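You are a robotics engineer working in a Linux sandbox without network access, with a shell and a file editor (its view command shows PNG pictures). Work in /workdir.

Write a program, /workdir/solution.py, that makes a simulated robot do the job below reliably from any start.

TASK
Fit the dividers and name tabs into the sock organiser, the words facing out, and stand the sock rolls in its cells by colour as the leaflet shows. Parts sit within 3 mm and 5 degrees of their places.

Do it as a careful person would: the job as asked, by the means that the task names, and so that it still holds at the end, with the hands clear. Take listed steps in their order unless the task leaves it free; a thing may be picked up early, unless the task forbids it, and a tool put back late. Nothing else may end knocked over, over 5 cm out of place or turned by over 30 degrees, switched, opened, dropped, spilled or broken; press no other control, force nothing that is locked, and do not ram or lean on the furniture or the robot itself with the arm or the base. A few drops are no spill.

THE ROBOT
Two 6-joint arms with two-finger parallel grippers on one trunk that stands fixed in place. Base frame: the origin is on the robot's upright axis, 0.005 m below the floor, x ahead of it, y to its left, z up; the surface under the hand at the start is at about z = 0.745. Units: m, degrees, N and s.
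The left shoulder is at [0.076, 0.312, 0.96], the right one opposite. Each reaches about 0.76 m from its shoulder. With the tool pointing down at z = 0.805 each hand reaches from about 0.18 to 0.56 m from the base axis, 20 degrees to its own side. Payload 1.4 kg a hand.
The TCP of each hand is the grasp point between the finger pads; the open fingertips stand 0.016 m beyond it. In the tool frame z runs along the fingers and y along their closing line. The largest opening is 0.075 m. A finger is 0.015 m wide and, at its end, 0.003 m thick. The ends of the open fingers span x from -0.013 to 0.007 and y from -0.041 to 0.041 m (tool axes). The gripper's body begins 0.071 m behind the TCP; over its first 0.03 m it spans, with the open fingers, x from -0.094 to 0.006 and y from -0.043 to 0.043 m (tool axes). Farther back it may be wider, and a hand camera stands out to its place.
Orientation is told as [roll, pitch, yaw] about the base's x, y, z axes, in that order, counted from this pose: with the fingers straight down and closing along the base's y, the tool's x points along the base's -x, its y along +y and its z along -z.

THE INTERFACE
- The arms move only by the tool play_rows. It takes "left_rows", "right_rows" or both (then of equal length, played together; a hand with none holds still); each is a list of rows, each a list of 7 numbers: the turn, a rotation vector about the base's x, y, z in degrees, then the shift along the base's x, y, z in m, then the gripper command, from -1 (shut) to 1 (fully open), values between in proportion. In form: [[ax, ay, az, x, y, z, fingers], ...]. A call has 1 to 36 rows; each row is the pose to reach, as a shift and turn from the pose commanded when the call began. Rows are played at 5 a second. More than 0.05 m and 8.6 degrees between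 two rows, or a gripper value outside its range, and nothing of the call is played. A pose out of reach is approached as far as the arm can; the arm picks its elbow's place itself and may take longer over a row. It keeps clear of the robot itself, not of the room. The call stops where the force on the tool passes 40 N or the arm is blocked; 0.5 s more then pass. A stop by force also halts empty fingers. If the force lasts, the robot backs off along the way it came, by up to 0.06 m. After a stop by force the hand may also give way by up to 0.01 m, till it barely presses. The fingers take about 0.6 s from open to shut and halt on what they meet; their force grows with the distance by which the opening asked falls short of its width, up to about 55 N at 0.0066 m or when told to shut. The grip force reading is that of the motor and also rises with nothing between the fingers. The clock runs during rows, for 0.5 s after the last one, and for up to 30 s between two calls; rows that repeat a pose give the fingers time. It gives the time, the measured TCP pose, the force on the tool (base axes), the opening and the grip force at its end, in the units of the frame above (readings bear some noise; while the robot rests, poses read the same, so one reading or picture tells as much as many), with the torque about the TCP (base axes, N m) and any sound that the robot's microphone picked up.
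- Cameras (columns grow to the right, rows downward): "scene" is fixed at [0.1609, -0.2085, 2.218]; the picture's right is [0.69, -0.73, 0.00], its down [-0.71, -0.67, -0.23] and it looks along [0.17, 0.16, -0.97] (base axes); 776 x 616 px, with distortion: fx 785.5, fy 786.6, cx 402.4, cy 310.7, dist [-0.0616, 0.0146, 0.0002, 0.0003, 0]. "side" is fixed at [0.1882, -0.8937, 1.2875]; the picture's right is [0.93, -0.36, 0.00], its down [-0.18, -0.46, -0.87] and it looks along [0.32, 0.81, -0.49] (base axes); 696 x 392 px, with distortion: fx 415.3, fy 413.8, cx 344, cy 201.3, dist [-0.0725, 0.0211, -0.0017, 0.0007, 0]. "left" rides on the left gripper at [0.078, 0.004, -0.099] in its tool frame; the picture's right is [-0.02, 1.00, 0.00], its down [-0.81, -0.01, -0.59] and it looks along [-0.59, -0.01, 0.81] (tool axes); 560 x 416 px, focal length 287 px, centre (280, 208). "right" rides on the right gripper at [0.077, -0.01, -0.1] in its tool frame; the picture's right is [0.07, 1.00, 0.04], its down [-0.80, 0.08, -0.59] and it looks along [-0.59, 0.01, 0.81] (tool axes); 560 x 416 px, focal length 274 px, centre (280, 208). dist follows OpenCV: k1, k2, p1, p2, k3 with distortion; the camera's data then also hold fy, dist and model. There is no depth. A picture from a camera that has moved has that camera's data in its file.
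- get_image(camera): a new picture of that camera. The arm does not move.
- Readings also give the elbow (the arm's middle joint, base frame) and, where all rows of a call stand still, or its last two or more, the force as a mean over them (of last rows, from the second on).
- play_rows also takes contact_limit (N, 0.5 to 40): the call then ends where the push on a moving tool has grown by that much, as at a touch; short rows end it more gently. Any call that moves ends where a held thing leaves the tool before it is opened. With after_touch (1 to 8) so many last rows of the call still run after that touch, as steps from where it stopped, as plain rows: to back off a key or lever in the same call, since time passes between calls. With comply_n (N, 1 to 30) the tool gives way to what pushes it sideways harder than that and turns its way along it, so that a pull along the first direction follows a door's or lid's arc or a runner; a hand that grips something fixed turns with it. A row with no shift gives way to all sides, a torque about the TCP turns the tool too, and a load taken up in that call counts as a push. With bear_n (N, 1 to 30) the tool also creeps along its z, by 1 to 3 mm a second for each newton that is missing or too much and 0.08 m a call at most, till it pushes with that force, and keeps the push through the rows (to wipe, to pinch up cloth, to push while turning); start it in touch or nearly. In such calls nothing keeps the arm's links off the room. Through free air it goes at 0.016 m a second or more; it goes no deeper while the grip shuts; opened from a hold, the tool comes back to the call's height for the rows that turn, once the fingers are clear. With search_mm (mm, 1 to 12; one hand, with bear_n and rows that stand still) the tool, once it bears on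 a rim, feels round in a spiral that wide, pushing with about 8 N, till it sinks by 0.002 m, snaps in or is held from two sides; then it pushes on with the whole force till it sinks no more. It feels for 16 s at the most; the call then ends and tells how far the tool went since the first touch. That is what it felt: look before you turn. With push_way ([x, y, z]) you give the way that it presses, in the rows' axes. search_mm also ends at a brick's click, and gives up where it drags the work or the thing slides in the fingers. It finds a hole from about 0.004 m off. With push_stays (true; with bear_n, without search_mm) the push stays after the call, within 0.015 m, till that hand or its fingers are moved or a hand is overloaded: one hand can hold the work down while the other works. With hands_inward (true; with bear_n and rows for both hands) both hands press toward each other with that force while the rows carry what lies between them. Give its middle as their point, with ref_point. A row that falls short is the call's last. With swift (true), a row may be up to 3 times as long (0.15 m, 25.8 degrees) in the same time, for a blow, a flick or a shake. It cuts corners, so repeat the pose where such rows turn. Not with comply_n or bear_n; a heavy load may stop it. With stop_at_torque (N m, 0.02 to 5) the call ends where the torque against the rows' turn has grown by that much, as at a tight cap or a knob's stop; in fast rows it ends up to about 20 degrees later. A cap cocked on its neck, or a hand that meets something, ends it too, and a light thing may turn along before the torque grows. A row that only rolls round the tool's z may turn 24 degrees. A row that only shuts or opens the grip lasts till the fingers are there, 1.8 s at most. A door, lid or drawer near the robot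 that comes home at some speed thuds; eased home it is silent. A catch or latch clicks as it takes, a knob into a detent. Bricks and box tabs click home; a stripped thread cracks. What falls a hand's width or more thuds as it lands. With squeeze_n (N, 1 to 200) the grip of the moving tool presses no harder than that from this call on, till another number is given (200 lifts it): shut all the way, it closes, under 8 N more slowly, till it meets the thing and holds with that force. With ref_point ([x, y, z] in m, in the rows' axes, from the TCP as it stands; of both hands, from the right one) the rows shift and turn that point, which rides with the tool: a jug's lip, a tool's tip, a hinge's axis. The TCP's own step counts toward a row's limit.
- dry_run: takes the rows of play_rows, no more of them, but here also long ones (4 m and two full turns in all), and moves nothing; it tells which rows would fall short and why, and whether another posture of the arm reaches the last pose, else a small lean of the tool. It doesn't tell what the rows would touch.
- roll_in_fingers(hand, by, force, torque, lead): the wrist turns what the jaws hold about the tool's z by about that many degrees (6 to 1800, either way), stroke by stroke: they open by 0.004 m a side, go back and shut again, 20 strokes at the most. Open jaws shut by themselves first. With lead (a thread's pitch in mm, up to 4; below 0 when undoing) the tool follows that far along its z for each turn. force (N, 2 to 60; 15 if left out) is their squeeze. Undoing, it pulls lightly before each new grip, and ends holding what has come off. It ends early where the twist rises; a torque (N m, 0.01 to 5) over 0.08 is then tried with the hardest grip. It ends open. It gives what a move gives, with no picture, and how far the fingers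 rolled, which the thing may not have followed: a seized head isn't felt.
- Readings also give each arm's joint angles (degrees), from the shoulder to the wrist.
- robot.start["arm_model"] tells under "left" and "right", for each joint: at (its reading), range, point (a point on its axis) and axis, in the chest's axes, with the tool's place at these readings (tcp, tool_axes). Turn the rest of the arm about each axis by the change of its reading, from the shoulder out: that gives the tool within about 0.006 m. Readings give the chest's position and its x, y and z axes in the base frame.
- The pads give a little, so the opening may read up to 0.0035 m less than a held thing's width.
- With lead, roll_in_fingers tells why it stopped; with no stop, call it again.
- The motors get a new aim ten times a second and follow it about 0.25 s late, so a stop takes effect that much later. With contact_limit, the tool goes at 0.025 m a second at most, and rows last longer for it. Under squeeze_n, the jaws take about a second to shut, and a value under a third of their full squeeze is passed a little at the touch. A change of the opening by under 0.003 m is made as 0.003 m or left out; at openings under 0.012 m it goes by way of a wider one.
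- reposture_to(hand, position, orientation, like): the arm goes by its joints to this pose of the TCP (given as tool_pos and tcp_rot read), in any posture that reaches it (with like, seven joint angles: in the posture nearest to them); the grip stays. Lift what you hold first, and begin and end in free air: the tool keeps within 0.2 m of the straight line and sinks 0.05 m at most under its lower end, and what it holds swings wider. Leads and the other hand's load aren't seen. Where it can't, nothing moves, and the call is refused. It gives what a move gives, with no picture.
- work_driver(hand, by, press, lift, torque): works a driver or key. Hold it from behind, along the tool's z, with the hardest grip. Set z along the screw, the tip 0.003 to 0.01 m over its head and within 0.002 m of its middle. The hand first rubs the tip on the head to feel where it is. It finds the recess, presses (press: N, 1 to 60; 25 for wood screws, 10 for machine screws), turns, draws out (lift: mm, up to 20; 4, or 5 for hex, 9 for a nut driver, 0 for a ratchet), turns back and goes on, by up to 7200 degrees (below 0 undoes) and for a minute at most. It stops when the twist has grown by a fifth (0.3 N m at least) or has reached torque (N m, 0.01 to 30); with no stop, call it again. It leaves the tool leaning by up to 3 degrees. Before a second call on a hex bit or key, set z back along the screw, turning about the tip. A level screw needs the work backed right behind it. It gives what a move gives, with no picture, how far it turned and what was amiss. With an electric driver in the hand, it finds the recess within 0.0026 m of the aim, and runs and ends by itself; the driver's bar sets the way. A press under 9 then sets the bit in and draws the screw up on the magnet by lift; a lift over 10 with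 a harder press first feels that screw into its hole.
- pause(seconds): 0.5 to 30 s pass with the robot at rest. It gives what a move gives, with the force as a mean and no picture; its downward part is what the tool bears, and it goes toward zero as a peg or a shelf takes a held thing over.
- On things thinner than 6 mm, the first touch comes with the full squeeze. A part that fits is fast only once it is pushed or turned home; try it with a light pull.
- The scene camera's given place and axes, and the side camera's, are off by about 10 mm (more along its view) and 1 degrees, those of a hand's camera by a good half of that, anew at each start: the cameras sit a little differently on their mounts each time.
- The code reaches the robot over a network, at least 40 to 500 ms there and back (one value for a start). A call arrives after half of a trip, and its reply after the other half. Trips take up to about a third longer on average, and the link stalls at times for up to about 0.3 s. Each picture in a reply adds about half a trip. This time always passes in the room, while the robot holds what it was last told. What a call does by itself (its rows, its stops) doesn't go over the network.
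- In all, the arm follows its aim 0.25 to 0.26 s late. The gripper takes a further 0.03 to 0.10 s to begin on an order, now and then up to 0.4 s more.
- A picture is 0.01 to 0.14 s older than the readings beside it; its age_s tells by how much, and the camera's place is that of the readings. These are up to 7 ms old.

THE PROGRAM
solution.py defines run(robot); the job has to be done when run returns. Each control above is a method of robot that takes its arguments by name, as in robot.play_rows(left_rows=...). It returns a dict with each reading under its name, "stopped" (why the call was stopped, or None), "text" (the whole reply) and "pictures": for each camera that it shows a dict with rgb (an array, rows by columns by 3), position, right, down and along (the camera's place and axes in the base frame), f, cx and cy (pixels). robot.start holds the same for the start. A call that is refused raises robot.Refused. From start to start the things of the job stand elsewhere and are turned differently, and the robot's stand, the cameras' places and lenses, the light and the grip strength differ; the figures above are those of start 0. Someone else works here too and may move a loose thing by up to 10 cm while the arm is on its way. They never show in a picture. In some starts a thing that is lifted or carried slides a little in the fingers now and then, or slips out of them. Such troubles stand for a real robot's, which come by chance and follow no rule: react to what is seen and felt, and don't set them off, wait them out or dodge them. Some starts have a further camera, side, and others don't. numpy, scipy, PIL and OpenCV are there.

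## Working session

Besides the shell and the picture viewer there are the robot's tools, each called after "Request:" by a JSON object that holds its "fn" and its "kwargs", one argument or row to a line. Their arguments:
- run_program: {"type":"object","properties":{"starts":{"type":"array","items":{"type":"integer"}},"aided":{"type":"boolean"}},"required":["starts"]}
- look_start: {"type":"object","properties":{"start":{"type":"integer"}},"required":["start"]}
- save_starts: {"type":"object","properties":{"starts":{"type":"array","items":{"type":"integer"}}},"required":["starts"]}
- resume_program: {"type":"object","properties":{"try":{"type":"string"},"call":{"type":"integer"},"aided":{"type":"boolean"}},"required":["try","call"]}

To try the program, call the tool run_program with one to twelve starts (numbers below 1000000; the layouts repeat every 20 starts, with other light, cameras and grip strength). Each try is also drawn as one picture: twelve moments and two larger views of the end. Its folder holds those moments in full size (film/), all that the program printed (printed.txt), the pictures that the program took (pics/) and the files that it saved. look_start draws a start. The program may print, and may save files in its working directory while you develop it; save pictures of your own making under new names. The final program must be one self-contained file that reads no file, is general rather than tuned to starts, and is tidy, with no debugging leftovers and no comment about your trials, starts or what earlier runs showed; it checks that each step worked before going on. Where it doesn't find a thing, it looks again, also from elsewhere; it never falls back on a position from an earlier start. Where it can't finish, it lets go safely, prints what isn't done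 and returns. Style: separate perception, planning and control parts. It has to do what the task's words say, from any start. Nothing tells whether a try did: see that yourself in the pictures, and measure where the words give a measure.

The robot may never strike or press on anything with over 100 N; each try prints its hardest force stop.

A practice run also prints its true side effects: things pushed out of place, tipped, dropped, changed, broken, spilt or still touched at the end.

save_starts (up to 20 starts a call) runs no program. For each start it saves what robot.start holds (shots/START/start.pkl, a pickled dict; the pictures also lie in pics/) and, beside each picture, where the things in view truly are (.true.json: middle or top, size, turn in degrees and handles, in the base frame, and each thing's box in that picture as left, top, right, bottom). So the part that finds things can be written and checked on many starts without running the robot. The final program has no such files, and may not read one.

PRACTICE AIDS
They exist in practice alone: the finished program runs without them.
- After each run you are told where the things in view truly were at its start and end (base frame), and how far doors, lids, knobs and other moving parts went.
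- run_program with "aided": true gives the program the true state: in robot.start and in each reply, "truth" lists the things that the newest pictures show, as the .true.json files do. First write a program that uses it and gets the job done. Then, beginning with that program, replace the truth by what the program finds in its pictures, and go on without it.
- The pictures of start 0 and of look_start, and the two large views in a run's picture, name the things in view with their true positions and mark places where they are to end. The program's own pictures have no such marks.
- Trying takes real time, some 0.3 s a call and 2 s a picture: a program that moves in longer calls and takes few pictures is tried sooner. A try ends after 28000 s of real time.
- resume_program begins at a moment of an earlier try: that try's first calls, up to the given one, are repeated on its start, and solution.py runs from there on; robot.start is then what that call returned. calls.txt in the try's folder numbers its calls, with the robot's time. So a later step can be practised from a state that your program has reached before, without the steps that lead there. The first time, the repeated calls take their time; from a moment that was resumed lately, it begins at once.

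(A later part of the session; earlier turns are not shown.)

```bash
cd /workdir && cat src/f_find.py src/g_calib.py src/j_goal.py
```

```text
PLAUSIBLE = 0.42
TINTS = {"red sock roll": (358, 0.66), "pink sock roll": (333, 0.33), "yellow sock roll": (45, 0.7),
         "white sock roll": (30, 0.1), "teal sock roll": (180, 0.5), "blue sock roll": (224, 0.45),
         "orange name tab": (28, 0.7), "yellow name tab": (52, 0.7), "green name tab": (135, 0.5)}


def locate_scene_camera(view, tray, organiser):
    """Finds the tray in a fixed camera's picture and sets that camera's pose in the tray's frame."""
    told = view.told
    usual = level(0.45, 0.02, 0.745, 0)
    things = [tray, organiser]
    grid = np.array(list(itertools.product(np.arange(-0.16, 0.16, 0.008), np.arange(-0.2, 0.2, 0.008), np.arange(-15, 16, 1.5) * DEG)))
    places = usual @ pose(np.c_[grid[:, :2], np.zeros(len(grid))], rot(grid[:, 2:] * Z))
    whole = Thing("tray", Shape(TRAY.pieces + ORGANISER.pieces), usual)
    results = []
    for place in search(whole, places, spread(3, 3, 8, 0.1, 0.1, 0.5), [Sighting(view, whole, [], 4)], (4, 2.5, 1.5)):
        view.pose = mean = inv(place) @ told
        fit = refine({view: (mean, spread(25, 25, 25, 1, 1, 1))}, [(view, thing) for thing in things], things, (4, 2.5, 1.5, 1), 2)
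        results.append((fit.support()[0], view.pose))
    support, view.pose = max(results, key=lambda r: r[0])
    return support


def locate_hand_camera(view, covariance, landmarks, scenery):
    """Corrects a view's expected pose by the things whose places are known."""
    def fit_from(guess):
        view.pose = guess
        return refine({view: (expected, 4 * covariance)}, [(view, thing) for thing in landmarks], scenery, (4, 2.5, 1.5, 1), 4), view.pose

    expected, doubt = view.pose, np.sqrt(np.diag(covariance))
    sightings = [Sighting(view, thing, scenery, 6) for thing in landmarks]
    results = [fit_from(expected)]
    if results[0][0].support()[0] < 0.5 or (doubt[:3].max() / 0.2 + doubt[3:].max()) * view.focal[0] > 2.5:
        steps = np.random.default_rng(0).multivariate_normal(np.zeros(6), 3 * covariance, 5000)
        results += map(fit_from, search(view, nudged(expected, steps), covariance / 9, sightings, (6, 4, 2.5, 1.5), 3))
    fit, view.pose = max(results, key=lambda result: result[0].support()[0])
    return fit


def follow(thing, views, scenery, doubt, count=1500):
    """Finds a thing near the pose in which it is expected."""
    def fit_from(guess):
        thing.pose = guess
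        return refine({thing: (expected, doubt)}, [(view, thing) for view in views], scenery, (4, 2.5, 1.5)), thing.pose

    expected = thing.pose
    steps = np.random.default_rng(0).multivariate_normal(np.zeros(6), doubt, count)
    jitter = doubt / 9 * (1500 / count) ** 0.5
    guesses = search(thing, nudged(expected, steps), jitter, [Sighting(view, thing, scenery) for view in views], (5, 3, 1.5), 3)
    fit, thing.pose = max(map(fit_from, [expected, *guesses]), key=lambda result: result[0].merit())
    return fit


def texture(thing, views, scenery, marks):
    """How well (0 to 1) the views show like edges at the marks on a thing; unseen marks count as a toss-up."""
    sightings = [s for s in (Sighting(view, thing, scenery, 2, marks) for view in views) if len(s)]
    found = sum(len(s) * s.agreement(inv(s.view.pose) @ thing.pose, np.hypot(1.5, s.wobble)) for s in sightings)
    return (found + 2) / (sum(map(len, sightings)) + 5)


def tint(thing, views, scenery):
    """A thing's colour as a complex number: its angle is the hue, its length the saturation."""
    skin = thing.shape.skin(0.002)
    sightings = [Sighting(view, thing, scenery, 1, (skin, np.ones_like(skin))) for view in views]
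    rgb = np.concatenate([[(9, 9, 9)]] + [s.view.sample(s.view.rgb, s.view.project(apply(thing.pose, s.points)))
                                          for s in sightings if len(s)]).astype(np.float32)
    hue, saturation, _ = cv2.cvtColor(rgb[None, rgb.max(axis=1) < 250] / 255, cv2.COLOR_RGB2HSV)[0].T
    return complex(np.median(saturation * np.cos(hue * DEG)), np.median(saturation * np.sin(hue * DEG)))


def off_colour(seen, part):
    """How far a seen tint is from the one that a part should have."""
    hue, saturation = TINTS[str(part)]
    return abs(seen - saturation * np.exp(1j * hue * DEG))


def credence(thing, views, scenery, fit):
    """How sure (0 to 1) a fit is; PLAUSIBLE lies between what true parts and what clutter give."""
    share = fit.support(views[0] if len(views) == 1 else None)[0]
    if thing.shape is ROLL:
        return (share + texture(thing, views, scenery, SPIRAL)) / 2
    if thing.shape is TAB:
        return share - max(texture(thing, views, scenery, BLANK) - 0.3, 0) / 2
    return share


def overlap(thing, scenery):
    """The share of a thing's surface that would lie well inside other things or under the table."""
    points = apply(thing.pose, thing.shape.skin(0.004))
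    depths = [other.shape.distance(apply(inv(other.pose), points), MM) for other in scenery if other is not thing]
    return np.mean(np.min(depths + [points[:, 2] - TABLE + MM], axis=0) < -1.2 * MM)


def lying_turns(shape, thorough):
    """The rotations in which a shape usually lies on a flat top, or all in which it can, as far as its outline tells them apart."""
    upright, flat = np.eye(3)[None], rot(X * np.pi / 2)
    if shape is TAB:
        return spun(rot([0 * X, X * np.pi / 2, Y * np.pi / 2]), 10, 180)
    if shape is ROLL:
        return np.concatenate([upright, spun(flat, 10, 180)]) if thorough else upright
    return np.concatenate([spun(upright, 1.5, 180), spun(flat, 2)]) if thorough else rot(np.arange(-15, 16)[:, None] * DEG * Z)


def leads(shape, turns, charts, spots, radius, count):
    """Poses near some spots in which the charts may show a shape, the likeliest first."""
    tile, heights = 0.04, [1, 5, 9, 13, 17] if shape is TAB else [shape.corners[:, 2].max() / MM - 1]
    grid = lattice(*[np.arange(-tile / 2, tile / 2, 2 * MM)] * 2, np.multiply(heights, MM))
    centres = lattice(np.arange(-0.2, 0.3, tile) + tile / 2, np.arange(-0.6, 0.59, tile) + tile / 2, [0])
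    poses, scores = [], []
    for centre in centres[cKDTree(spots[:, :2]).query(centres[:, :2])[0] < radius]:
        table = sum(chart.sweep(shape, turns, centre + grid, colourful=shape is TAB) for chart in charts)
        best = np.argsort(-table.max(axis=0))[:200]
        poses.append(pose(centre + grid[best], turns[table.argmax(axis=0)[best]]))
        scores.append(table.max(axis=0)[best])
    poses, scores = np.concatenate(poses), np.concatenate(scores)
    for _ in range(count):
        lead = poses[scores.argmax()]
        log("   lead", round(float(scores.max()) - 0.353 * len(charts), 2), (lead[:3, 3] / MM).round())
        scores[shape.distance(apply(inv(lead), poses[:, :3, 3]), 0.03) < 6 * MM + 0.25 * np.ptp(shape.corners[:, 1])] = 0
        yield lead


def pin_down(shape, lead, views, scenery):
    """Fits a shape to a lead in close views, whichever way it lies; gives the thing, its credence and its fit's merit."""
    thing, results = Thing("", shape, lead), []

    def rate(fit):
        trust = credence(thing, views, scenery, fit) - 2 * overlap(thing, scenery)
        share, count = fit.support()
        results.append(((trust - 0.35) * count / max(share, 1e-6), trust, thing.pose))

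    if shape is TAB:
        turns, places = spun(turn_onto(directions(200), Z), 12), lead[:3, 3] + lattice(*[np.arange(-9, 10, 2) * MM] * 3)
        table = sum(Chart(view, []).sweep(shape, turns, places) for view in views)
        for best in np.argsort(-table.max(axis=1))[:20]:
            thing.pose = pose(places[table[best].argmax()], turns[best])
            rate(refine({thing: (thing.pose, spread(4, 4, 4, 15, 15, 15))}, [(view, thing) for view in views], scenery, (6, 3, 1.5)))
        for thing.pose in max(results, key=lambda result: result[0])[2] @ pose(rotation=rot(np.eye(3) * np.pi)):
            rate(follow(thing, views, scenery, spread(1, 1, 2, 5, 2, 2), 300))
    else:
        rate(follow(thing, views, scenery, spread(3, 3, 3, 2, 2, 2) if shape is ROLL else spread(20, 3, 3, 4, 1, 1.5), 3000))
        if results[0][1] < PLAUSIBLE + 0.1:
            thing.pose = shifted(lead, 0.02 * unit(views[-1].pose[:3, 3] - lead[:3, 3]))
            rate(follow(thing, views, scenery, spread(12, 12, 20, 35, 35, 35) if shape is ROLL else spread(20, 15, 15, 70, 7, 7), 30000))
    merit, trust, thing.pose = max(results, key=lambda result: result[0])
    return thing, trust, merit


class Calibration:
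    """Learns from located pictures where an arm's tool and camera truly are, in the tray's frame.

    Its unknowns: the pose of the arm's foot, the camera's seat, and each joint's zero, sag, play and ripple.
    """

    FOOT, SEAT, ZERO, SAG, PLAY, SINE, COSINE = (slice(6 * k, 6 * k + 6) for k in range(7))
    MASSES = (0.0, 1.5, 1.0, 0.5, 0.4, 0.7)
    USUAL = np.r_[0, 0, 0, 0, -0.9, np.zeros(14), 0.045, 0, 0.62, 0.8, 0, -0.1, np.zeros(17)] * DEG
    DOUBT = np.r_[np.array([16, 14, 14]) * MM, np.array([0.2, 0.35, 1.2]) * DEG,
                  np.array([4, 4, 9]) * MM, np.array([0.4, 0.4, 0.4]) * DEG,
                  np.array([0.1, 0.35, 0.4, 2.4, 1.3, 2.6]) * DEG, np.array([0.01, 0.02, 0.02, 0.2, 0.2, 0.01]) * DEG,
                  np.array([0.04, 0.02, 0.02, 0.02, 0.02, 0.04]) * DEG, np.tile([0.02, 0.09, 0.04, 0.1, 0.03, 0.04], 2) * DEG]
    SCATTER = spread(0.45, 0.45, 0.35, 0.06, 0.06, 0.07)

    def __init__(self, kinematics, base, seat):
        self.kinematics, self.first_foot, self.first_seat = kinematics, base @ pose(kinematics.foot), seat
        self.values, self.covariance = self.USUAL.copy(), np.diag(self.DOUBT ** 2)
        self.pictures = []

    def _base(self, values):
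        return nudged(self.first_foot, values[..., self.FOOT]) @ pose(-self.kinematics.foot)

    @property
    def base(self):
        """The frame in which the arm's readings hold."""
        return self._base(self.values)

    @property
    def seat(self):
        """The camera's pose in the tool's frame."""
        return nudged(self.first_seat, self.values[self.SEAT])

    @property
    def doubt(self):
        """About how far off the hand's place may still be."""
        return np.sqrt(np.diag(self.camera(np.radians([0, 30, 10, -50, 0, 0]), np.zeros(6))[1])[:3].max())

    def _loads(self, q):
        frames = self.kinematics.frames(q)
        middles = [(a[..., :3, 3] + b[..., :3, 3]) / 2 for a, b in zip(frames, frames[1:])]
        middles[5] = frames[5][..., :3, 3] - 0.08 * frames[5][..., :3, 2]
        loads = []
        for j, axis in enumerate(Kinematics.AXES):
            lever = sum(m * (c - frames[j][..., :3, 3]) for m, c in zip(self.MASSES[j:], middles[j:]))
            loads.append((np.cross(lever, -9.81 * Z) * (frames[j][..., :3, :3] @ axis)).sum(axis=-1))
        return np.stack(loads, axis=-1)

    def _errors(self, values, q, play=0.0):
        return (values[..., self.ZERO] + values[..., self.SAG] * self._loads(q) + values[..., self.PLAY] * play
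                + values[..., self.SINE] * np.sin(2 * q) + values[..., self.COSINE] * np.cos(2 * q))

    def _tool(self, values, q, play):
        return self._base(values) @ self.kinematics.forward(q + self._errors(values, q, play))

    def _cameras(self, q, play):
        """The camera's poses at readings q, and their change with each unknown."""
        values = (self.values + np.vstack([0 * self.DOUBT, np.diag(self.DOUBT) * 0.01]))[:, None]
        cameras = self._tool(values, q, play) @ nudged(self.first_seat, values[..., self.SEAT])
        return cameras[0], np.moveaxis(between(cameras[0], cameras[1:]), 0, -1) / (self.DOUBT * 0.01)

    def tool(self, q, play=0.0):
        return self._tool(self.values, q, play)

    def frames(self, q):
        return [self.base @ frame for frame in self.kinematics.frames(q + self._errors(self.values, q))]

    def camera(self, q, play):
        """The camera's expected pose and its covariance."""
        (camera,), (change,) = self._cameras(q[None], play)
        return camera, change @ self.covariance @ change.T + self.SCATTER

    def worth(self, q):
        """How much a picture from each of these postures would teach."""
        changes = self._cameras(q, 0.0)[1]
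        return np.linalg.slogdet(changes @ self.covariance @ np.swapaxes(changes, 1, 2) + self.SCATTER)[1]

    def joints(self, tools):
        """The readings at which the tool truly has these poses, and the room left to the arm's limits."""
        true, reached = self.kinematics.inverse(inv(self.base) @ tools)
        q = true - self._errors(self.values, true - self.values[self.ZERO])
        return q, np.where(reached, self.kinematics.room(q), -1.0)

    def learn_picture(self, q, play, camera, covariance):
        self.pictures.append((q, play, camera, np.linalg.inv(covariance + self.SCATTER)))
        self._solve()

    def _solve(self):
        q, play, seen, weights = map(np.array, zip(*self.pictures))
        for turn in range(3):
            normal = np.diag(self.DOUBT ** -2.0)
            slope = normal @ (self.USUAL - self.values)
            cameras, changes = self._cameras(q, play)
            misses = between(cameras, seen)
            trust = 1 / (1 + min(turn, 1) * np.einsum("ni,nij,nj->n", misses, weights, misses) / 25)
            weighted = np.swapaxes(changes, 1, 2) @ weights * trust[:, None, None]
            normal += (weighted @ changes).sum(axis=0)
            slope += np.einsum("nij,nj->i", weighted, misses)
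            self.covariance = np.linalg.inv(normal)
            self.values = self.values + self.covariance @ slope


STOCK = {"short divider": (0, -0.22, 0), "long divider": (0, -0.3, 0), "name tab": (0, -0.41, 0), "sock roll": (0.05, 0.3, 0)}


@dataclass(eq=False)
class Slot:
    """One place that the leaflet shows, in the organiser's frame."""
    kind: str
    shape: Shape
    pose: np.ndarray
    colour: str
    where: str

    def __str__(self):
        return f"{self.colour} {self.kind} {self.where}".strip()


def leaflet():
    """The leaflet's steps in their order; the slots of one step may be filled in any order."""
    columns = (("left", PITCH), ("middle", 0.0), ("right", -PITCH))
    steps = [[Slot("short divider", SHORT_DIVIDER, level(x * MM, 0, 0.03, np.pi / 2), "", f"in the {name} grooves")
              for name, x in zip(("far", "middle", "near"), ROW_GAPS[::-1])],
             [Slot("long divider", LONG_DIVIDER, level(0, y * MM, 0.03, 0), "", f"in the {name} grooves")
              for name, y in zip(("left", "right"), COLUMN_GAPS[::-1])],
             [Slot("name tab", TAB, level(-0.1355, y * MM, 0.0437, -np.pi / 2), colour, f"before the {name} column")
              for colour, (name, y) in zip(("yellow", "orange", "green"), columns)]]
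    for (name, y), far, near in zip(columns, ("blue", "red", "teal"), ("yellow", "white", "pink")):
        steps.append([Slot("sock roll", ROLL, level((1.5 - row) * PITCH * MM, y * MM, 0.039, 0), colour,
                           f"in row {row + 1} of the {name} column") for row, colour in enumerate((far, far, near, near))])
    return steps


def perches():
    """The poses in which a tab hangs on one of the tray's posts."""
    return [level(x * MM, y * MM, 0.0174, s * np.pi / 2) for x, y in POSTS for s in (-1, 1)]
```

```bash
cd /workdir && cat src/h_space.py src/i_plan.py
```

```text
# =============================================================================
# Planning: free space, routes and places to look from
# =============================================================================

class Ground:
    """For every height, how far each spot is sideways from the things that stand higher."""

    CELL = 1.5 * MM
    CORNER, CELLS = np.array([-0.3, -0.66]), np.array([480, 880])

    def __init__(self, things):
        self.heights = np.full(self.CELLS, TABLE, np.float32)
        for thing in things:
            for piece, planes in zip(thing.shape.pieces, thing.shape.planes):
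                self._raise(apply(thing.pose, piece), planes @ inv(thing.pose))

    def _raise(self, corners, planes):
        low, high = self.cell(corners.min(axis=0)), self.cell(corners.max(axis=0))
        window = tuple(slice(a, b + 1) for a, b in zip(low, high))
        spots = np.moveaxis(np.mgrid[window], 0, -1) * self.CELL + self.CORNER
        slack = 0.5 * self.CELL * np.hypot(planes[:, 0], planes[:, 1])
        upward = planes[:, 2] >= 0
        at = (slack - spots @ planes[:, :2].T - planes[:, 3]) / (planes[:, 2] + np.where(upward, 1e-6, -1e-6))
        top, bottom = at[..., upward].min(axis=-1), at[..., ~upward].max(axis=-1)
        self.heights[window] = np.maximum(self.heights[window], np.where(top >= bottom, top, TABLE))

    def cell(self, points):
        index = np.clip(np.rint((points[..., :2] - self.CORNER) / self.CELL), 0, self.CELLS - 1).astype(int)
        return index[..., 0], index[..., 1]

    def height(self, points):
        return self.heights[self.cell(points)]

    def _layers(self):
        levels = np.rint(self.heights / MM)
        steps = np.unique(levels)
        layers = [cv2.convertScaleAbs(cv2.distanceTransform((levels < step).astype(np.uint8), cv2.DIST_L2, 5), alpha=4)
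                  for step in steps]
        return steps * MM, np.array(layers + [np.full_like(layers[0], 255)])

    def clearance(self, points, headroom):
        """Each point's sideways distance from whatever comes within the headroom below it."""
        steps, layers = self._layers
        return layers[(np.searchsorted(steps, points[..., 2] - headroom), *self.cell(points))] * (self.CELL / 4)

    def open_to(self, eyes, target):
        """Which of the eyes have a free line of sight to a point."""
        along = target + unit(eyes - target)[..., None, :] * np.arange(3, 150, 2)[:, None] * MM
        return np.all(self.height(along) < along[..., 2], axis=-1)


@functools.cache
def finger_points():
    """Points on both shut fingers, close together near their ends, and the way that each goes as they open."""
    fine, coarse = FINGERS[1].skin(0.004), FINGERS[1].skin(0.009)
    one = np.concatenate([fine[fine[:, 2] > -0.02], coarse[coarse[:, 2] <= -0.02]])
    return np.concatenate([one, one * (1, -1, 1)]), np.repeat([Y / 2, -Y / 2], len(one), axis=0)


def body_points(seat):
    """Points on the palm and the camera, in the tool's axes."""
    return np.concatenate([PALM.skin(0.018), apply(seat, LENS.skin(0.01)), np.linspace((0, 0, -0.12), seat[:3, 3], 8)])


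def arm_balls(frames):
    """Centres of balls of 55 mm radius that together cover an arm and its hand."""
    at = [frame[..., :3, 3] for frame in frames]
    forearm, motor = (frames[2] @ (0.06, 0, 0.06, 1))[..., :3], (frames[3] @ (0.07, 0, -0.074, 1))[..., :3]
    links = [np.linspace(a, b, n, axis=-2) for a, b, n in ((at[1], at[2], 6), (forearm, at[3], 5), (at[4], motor, 2))]
    hand = np.array([(-50, 0, -150), (55, 0, -110), (-70, 25, -75), (-70, -25, -75), (-10, 25, -35), (-10, -25, -35)]) * MM
    return np.concatenate(links + [carried(frames[6], hand)], axis=-2)


class Space:
    """The room that one arm has among the things, the robot's shelf and the other arm.

    The leaflet and other things stand beyond the tray, so the tool passes FRONT only straight toward a part.
    Parts may be unfound or moved, so hands cruise above the height of the tallest.
    """

    LEAST_ROOM = 2.5 * DEG
    FRONT = 0.2

    def __init__(self, calibration, ground, others=np.zeros((0, 3))):
        self.calibration, self.ground, self.others = calibration, ground, cKDTree(others)
        self.cruise = 0.078 + 2.5 * calibration.doubt

    def finger_clearance(self, tools, opening, headroom=1.5 * MM):
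        shut, outward = finger_points()
        return self.ground.clearance(carried(tools, shut + np.multiply.outer(opening, outward)), headroom).min(axis=-1)

    def body_clearance(self, tools, headroom=1.5 * MM):
        """The palm's and the camera's least distance from anything, less an allowance for their rough shapes."""
        points = carried(tools, body_points(self.calibration.seat))
        low, high = SHELF.bounds[0]
        by_base = apply(inv(self.calibration.base), points)
        to_shelf = np.maximum(low - by_base, by_base - high).max(axis=-1)
        to_stem = np.hypot(*np.moveaxis(by_base[..., :2] - self.calibration.kinematics.foot[:2], -1, 0)) - 0.06
        to_front = np.maximum(tools[..., 0, 3:], self.FRONT + 0.02) + 0.05 - points[..., 0]
        around = [self.ground.clearance(points, headroom + 5 * MM), to_shelf - 6 * MM, to_stem - 6 * MM, to_front]
        return np.min(around, axis=(0, -1)) - 4 * MM

    def arm_clearance(self, q, load=np.zeros((0, 3))):
        """The least distance of this arm, and of its load's points, from the other arm."""
        frames = self.calibration.frames(q)
        balls = np.concatenate([arm_balls(frames), carried(frames[6], load[::8])], axis=-2)
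        return self.others.query(balls)[0].min(axis=-1) - 0.115

    def clearance(self, q, opening, load=np.zeros((0, 3)), headroom=10 * MM):
        tools = self.calibration.tool(q)
        of_load = self.ground.clearance(carried(tools, load), headroom).min(axis=-1, initial=1.0)
        return np.min([self.finger_clearance(tools, opening, headroom), self.body_clearance(tools, headroom), of_load,
                       self.arm_clearance(q, load), self.FRONT + 0.035 - tools[..., 0, 3]], axis=0)

    def gate(self, tool):
        """The pose from which a tool goes straight out to one beyond the front, or None if there is no need."""
        if tool[0, 3] < self.FRONT + 0.01:
            return None
        inward = (apply(self.calibration.base, self.calibration.kinematics.foot) - tool[:3, 3]) * (1, 1, 0)
        return shifted(tool, inward / inward[0] * (self.FRONT - tool[0, 3]) + 0.015 * Z)

    def lowest(self, tools, load=np.zeros((0, 3))):
        """The height of the lowest point of an open hand and of its load."""
        shut, outward = finger_points()
        points = np.concatenate([(shut + WIDEST * outward)[::9], body_points(self.calibration.seat)[::3], load[::3]])
        return carried(tools, points)[..., 2].min(axis=-1)

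    def is_easy(self, q):
        """Which postures keep well away from the joints' limits and from the robot's trunk."""
        outward = q[:, 0] * np.sign(self.calibration.kinematics.foot[1])
        return (self.calibration.kinematics.room(q) > self.LEAST_ROOM) & (q[:, 1] > -25 * DEG) & (outward > -78 * DEG)

    def _toll(self, a, b, ends, opening, load):
        """What it costs that the straight way between two postures is tight or low; less is asked near the route's ends."""
        q = np.linspace(a, b, int(np.abs(b - a).max() / DEG / 1.5) + 2)
        tools = self.calibration.tool(q)
        distances, angles = gap(ends[:, None], tools)
        aside = np.linalg.norm(tools[:, :2, 3] - ends[:, None, :2, 3], axis=-1) + 0.05 * angles
        wanted = np.minimum((self.lowest(ends, load)[:, None] + aside - 0.01).min(axis=0), self.cruise)
        share = np.clip((distances + 0.1 * angles).min(axis=0) / 0.05, 0, 1)
        q, margin = q[share > 0.25], share[share > 0.25] * 0.016
        safety = (self.clearance(q, opening, load, margin[:, None]) / margin).min() if len(q) else 1
        return 6 * max(1 - safety, 0) + 100 * max((wanted - self.lowest(tools, load)).max(), 0) if safety > 0.3 else np.inf

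    def _waypoints(self, start, goal, rng):
        lifts = lattice([0, 0.03, 0.07], [0], [0.015, 0.045, 0.09])
        lifted, room = self.calibration.joints(shifted(self.calibration.tool(np.array([start, goal]))[:, None], lifts))
        raises = np.radians([(0, -up, fold, (up - fold) / 2, 0, 0) for up, fold in ((4, 0), (8, 0), (4, -10), (14, 2), (25, 10))])
        raised = np.linspace(start, goal, 3)[:, None] + raises
        aloft = [q * (1, 0, 0, 0, 0, 1) + np.radians([0, 5, -15, -20, 0, 0]) for q in (start, goal)]
        q = np.concatenate([lifted[room > 0], *raised, aloft, np.linspace(start, goal, 30) + rng.normal(size=(30, 6)) * 15 * DEG])
        return q[self.is_easy(q)]

    def route(self, start, goal, opening, load, rng):
        """Joint vectors that lead freely to the goal, or None. Links between waypoints are checked only as they are needed."""
        if self.arm_clearance(goal, load) < 0:
            return None
        ends, between_them = self.calibration.tool(np.array([start, goal])), self._waypoints(start, goal, rng)
        nodes = np.vstack([start, goal, between_them[self.clearance(between_them, opening, load) > 2 * MM]])
        costs = np.abs(nodes[:, None] - nodes).max(axis=-1) + 0.15
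        checked, best = set(), (np.inf, None)
        while len(checked) < (150 if best[1] is None else 25):
            totals, previous = dijkstra(costs, indices=1, return_predecessors=True)
            if totals[0] >= best[0] - 0.1:
                break
            path = [0]
            while path[-1] != 1:
                path.append(previous[path[-1]])
            for a, b in zip(path, path[1:]):
                if frozenset((a, b)) not in checked:
                    checked.add(frozenset((a, b)))
                    costs[[a, b], [b, a]] += self._toll(nodes[a], nodes[b], ends, opening, load)
            best = min(best, (costs[path[:-1], path[1:]].sum(), nodes[path[1:]]), key=lambda option: option[0])
        return best[1]

    def viewpoints(self, target, distances, rng, count=3000):
        """Postures, and their cameras' poses, that show a point in the free part of the picture."""
        rise, around = np.arcsin(rng.uniform(0.45, 1, count)), rng.uniform(0, 2 * np.pi, count)
        turns = (rot(around[:, None] * Z) @ rot(-(np.pi / 2 + rise)[:, None] * Y)
                 @ rot(rng.uniform(0, 2 * np.pi, (count, 1)) * Z))
        cameras = pose(target - turns[:, :, 2] * rng.uniform(*distances, (count, 1)), turns @ rot(-rng.uniform(14, 22, (count, 1)) * DEG * X))
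        tools = cameras @ inv(self.calibration.seat)
        q, room = self.calibration.joints(tools)
        usable = (room > 2 * self.LEAST_ROOM) & self.is_easy(q) & (abs(q[:, 4]) < 55 * DEG)
        usable &= (self.lowest(tools) > self.cruise) & self.ground.open_to(cameras[:, :3, 3], target)
        return q[usable], cameras[usable]

    def first_clear(self, q, opening, margin):
        """The first of the postures that keeps this far from everything."""
        for first in range(0, len(q), 40):
            batch = q[first:first + 40]
            clear = self.clearance(batch, opening, headroom=margin) > margin
            if clear.any():
                return batch[clear.argmax()]
        return None


# =============================================================================
# Planning: grips, and moves that bring a part to its place
# =============================================================================

def pinches(shape, closing, angles, spots, ahead=6):
    """Tool poses, widths and weaknesses of grips that close along one axis of a part, with some spots ahead of the TCP."""
    forward = -Z if closing[2] == 0 else Y
    turns = np.c_[np.cross(closing, forward), closing, forward] @ rot(np.multiply.outer(angles, Y) * DEG)
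    grips = (pose(spots[:, None] * MM, turns) @ pose(-ahead * MM * Z)).reshape(-1, 4, 4)
    width, skin, holds = np.ptp(shape.corners @ closing), shape.skin(0.002), []
    for side in (-1, 1):
        flat = carried(inv(grips), skin[skin @ closing * side > width / 2 - 0.3 * MM])[..., ::2] / MM
        touched = np.all((flat > (-8, -12)) & (flat < (5.5, 14.5)), axis=-1, keepdims=True)
        count = touched.sum(axis=1, keepdims=True) + 1e-9
        scatter = ((flat - (flat * touched).sum(axis=1, keepdims=True) / count) ** 2 * touched / count).sum(axis=(1, 2))
        holds.append(np.sqrt(scatter) + 1e-3)
    hold = np.min(holds, axis=0)
    weakness = (4 / hold) ** 2 + (np.linalg.norm(grips[:, :3, 3], axis=1) / 0.06) ** 2
    return grips[hold > 2.4], np.full(len(grips), width)[hold > 2.4], weakness[hold > 2.4]


class Handling:
    """How one kind of part may be held and set down.

    twins: the turns that leave it looking the same; rests: the rotations in which it lies still on a flat top;
    lift: how far it has to rise to be free; releases: the heights and leans from which it may be let go, with their costs.
    """

    def __init__(self, families, twins, rests, lift, releases, squeeze):
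        self.grips, self.widths, self.weakness = map(np.concatenate, zip(*families))
        self.twins, self.rests, self.lift, self.releases, self.squeeze = pose(rotation=twins), rests, lift, releases, squeeze


@functools.cache
def handling(shape):
    def falls(*heights):
        return [(height * MM, 0.0, (height / 8) ** 2) for height in heights]

    upright = np.eye(3)[None]
    if shape is ROLL:
        angles = np.r_[-90:-69:10, -65:-29:5, -20:41:10]
        return Handling([pinches(ROLL, Y, angles, lattice([0], [0], [25, 22, 18, 8]))], spun(rot([0 * X, np.pi * X]), 10),
                        np.concatenate([upright, spun(rot(X * np.pi / 2), 45, 180)]), 0.072, falls(0, 3), 20)
    if shape is TAB:
        angles = np.r_[-180:-60:15, -60:-30:5, -30:30:15, 30:60:5, 60:180:15]
        families = [pinches(TAB, s * X, angles, lattice([0], [-4, -2, -0.7, 0.7, 2, 4], [2, 5, 7, 9]), 16) for s in (-1, 1)]
        families += [pinches(TAB, s * Y, np.arange(0, 360, 10), lattice([-9, 0, 9], [0], [6])) for s in (-1, 1)]
        return Handling(families, upright, spun(rot([X * np.pi / 2, -X * np.pi / 2]), 45), 0.045, falls(0, 3, 6, 9), 25)
    along = np.arange(-80, 81, 10)
    families = [pinches(shape, Y, np.arange(-60, 41, 10), lattice(along, [0], [8, 14]))]
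    leaning = [(0.028, lean * DEG, 3 + abs(lean) / 2) for lean in (-7, -4, 4, 7)]
    return Handling(families, spun(upright, 180), upright[:0], 0.052, falls(0) + leaning, 200)


@dataclass
class Stance:
    """Where a tool takes or leaves a part, how wide its fingers are there, and the free pose above."""
    cost: float
    tool: np.ndarray
    opening: float
    hover: np.ndarray


@dataclass
class Move:
    arm: object
    grip: np.ndarray
    width: float
    take: Stance
    leave: Stance
    place: np.ndarray


def stances(space, ways, grips, widths, place, releases=((0.0, 0.0, 0.0),), twins=None):
    """The best stance for each grip of a part at a place, as one stance of arrays; impossible ones cost infinitely."""
    heights, leans, fees = np.transpose(releases)[:, :, None, None, None]
    tools = shifted(place @ pose(rotation=rot(X * leans)), heights * Z) @ (ways.twins if twins is None else twins)[:, None] @ grips
    closing = tools[..., :3, 1]
    hovers = shifted(tools, unit(Z - closing[..., 2:] * closing) * (ways.lift - heights))
    costs = fees[..., 0] + 0.5 * (1 + tools[..., 2, 2]) + 3 * closing[..., 2] ** 2
    openings = np.broadcast_to(widths, costs.shape).copy()
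    fit = (tools[..., 2, 2] < -0.3) & (abs(closing[..., 2]) < 0.72)

    def demand(leeway, least, ample):
        costs[fit] += (ample / np.maximum(leeway, least)) ** 2
        fit[fit] = leeway > least

    if fit.any():
        q, room = space.calibration.joints(np.array([tools[fit], hovers[fit]]))
        demand(np.where(np.abs(q[0] - q[1]).max(axis=1) < 40 * DEG, room.min(axis=0), -1), Space.LEAST_ROOM, 4 * DEG)
    demand(space.body_clearance(tools[fit]), MM, 2 * MM)
    demand(space.finger_clearance(tools[fit], openings[fit]), MM, 1.5 * MM)
    choices = np.minimum(openings[fit] + 2 * MM * np.array([[10], [7], [4.5], [3]]), WIDEST)
    lane = np.array([tools[fit], 0.7 * tools[fit] + 0.3 * hovers[fit]])
    slack = np.array([np.minimum(space.finger_clearance(lane, wide).min(axis=0), (wide - openings[fit]) / 2) for wide in choices])
    openings[fit] = choices[slack.argmax(axis=0), np.arange(slack.shape[1])]
    demand(slack.max(axis=0), MM, 3 * MM)
    costs = np.where(fit, costs, np.inf).reshape(-1, len(grips))
    best = costs.argmin(axis=0), np.arange(len(grips))
    return Stance(*(values.reshape(costs.shape + values.shape[3:])[best] for values in (costs, tools, openings, hovers)))


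def one_of(many, index):
    return Stance(many.cost[index], many.tool[index], many.opening[index], many.hover[index])


class Planner:
    """Finds the next move that brings a part toward its place, by way of resting places if one grip won't do."""

    PER_MOVE = 3.0

    def __init__(self, part, spaces):
        self.part, self.spaces, self.ways = part, spaces, handling(part.shape)
        self.ground = next(iter(spaces.values())).ground
        self.weakness = np.array([self.ways.weakness + self._fouls(space) for space in spaces.values()])
        self.takes = self._stances(part.pose)

    def _fouls(self, space):
        points = carried(self.ways.grips, body_points(space.calibration.seat))
        gaps = self.part.shape.distance(points.reshape(-1, 3), 0.02).reshape(points.shape[:2])
        return np.where(gaps.min(axis=1) > 0.01, 0, np.inf)

    def _stances(self, place, *releases):
        return [stances(space, self.ways, self.ways.grips, self.ways.widths, place, *releases) for space in self.spaces.values()]

    @staticmethod
    def _costs(of_arms):
        return np.array([many.cost for many in of_arms])

    def can_take(self):
        return np.isfinite(self._costs(self.takes) + self.weakness).any()

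    def resting_places(self, count=6):
        """Poses in which the part could lie on well spread, roomy spots of the tray."""
        spots = lattice(np.arange(-0.13, 0.131, 0.005), np.arange(-0.39, 0.391, 0.005), [0.0])
        room = self.ground.clearance(spots, -MM) - np.linalg.norm(self.part.shape.corners[:, :2], axis=1).max()
        apart, places = np.full(len(spots), 0.2), []
        for _ in range(count):
            best = np.argmax(np.minimum(room, 0.028) * apart * (1 - abs(spots[:, 1]) - spots[:, 0]))
            apart = np.minimum(apart, np.linalg.norm(spots - spots[best], axis=1))
            for turn in self.ways.rests:
                place = pose(spots[best] - (self.part.shape.corners @ turn[2]).min() * Z, turn)
                if self.ground.clearance(apply(place, self.part.shape.skin(0.006)), -MM).min() > 6 * MM:
                    places.append(place)
        return places

    def _best_move(self, places, leaves, onward):
        totals = (self._costs(self.takes) + self.weakness + np.array([self._costs(many) for many in leaves])
                  + np.reshape(onward, (-1, 1, 1)))
        place, arm, grip = np.unravel_index(totals.argmin(), totals.shape)
        return totals.min(), Move(list(self.spaces)[arm], self.ways.grips[grip], self.ways.widths[grip],
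                                  one_of(self.takes[arm], grip), one_of(leaves[place][arm], grip), places[place])

    def move_to(self, goal, spare_places):
        places, leaves = [goal], [self._stances(goal, self.ways.releases)]
        cost, move = self._best_move(places, leaves, [0])
        floor = sum((self._costs(ends) + self.weakness).min() for ends in (self.takes, leaves[0]))
        if cost > floor + self.PER_MOVE:
            for place in spare_places + self.resting_places():
                places.append(place)
                leaves.append(self._stances(place, self.ways.releases[:None if len(places) <= len(spare_places) + 1 else 1]))
            costs = np.array([self._costs(many) for many in leaves])
            onward = np.r_[0, np.full(len(places) - 1, np.inf)]
            for _ in range(2):
                in_hand = (costs + onward[:, None, None]).min(axis=0) + self.weakness + self.PER_MOVE
                onward = np.minimum(onward, (costs + in_hand).min(axis=(1, 2)))
            cost, move = self._best_move(places, leaves, onward)
        log("plan", self.part, round(cost, 2), "floor", round(floor, 2))
        return move if np.isfinite(cost) else None
```

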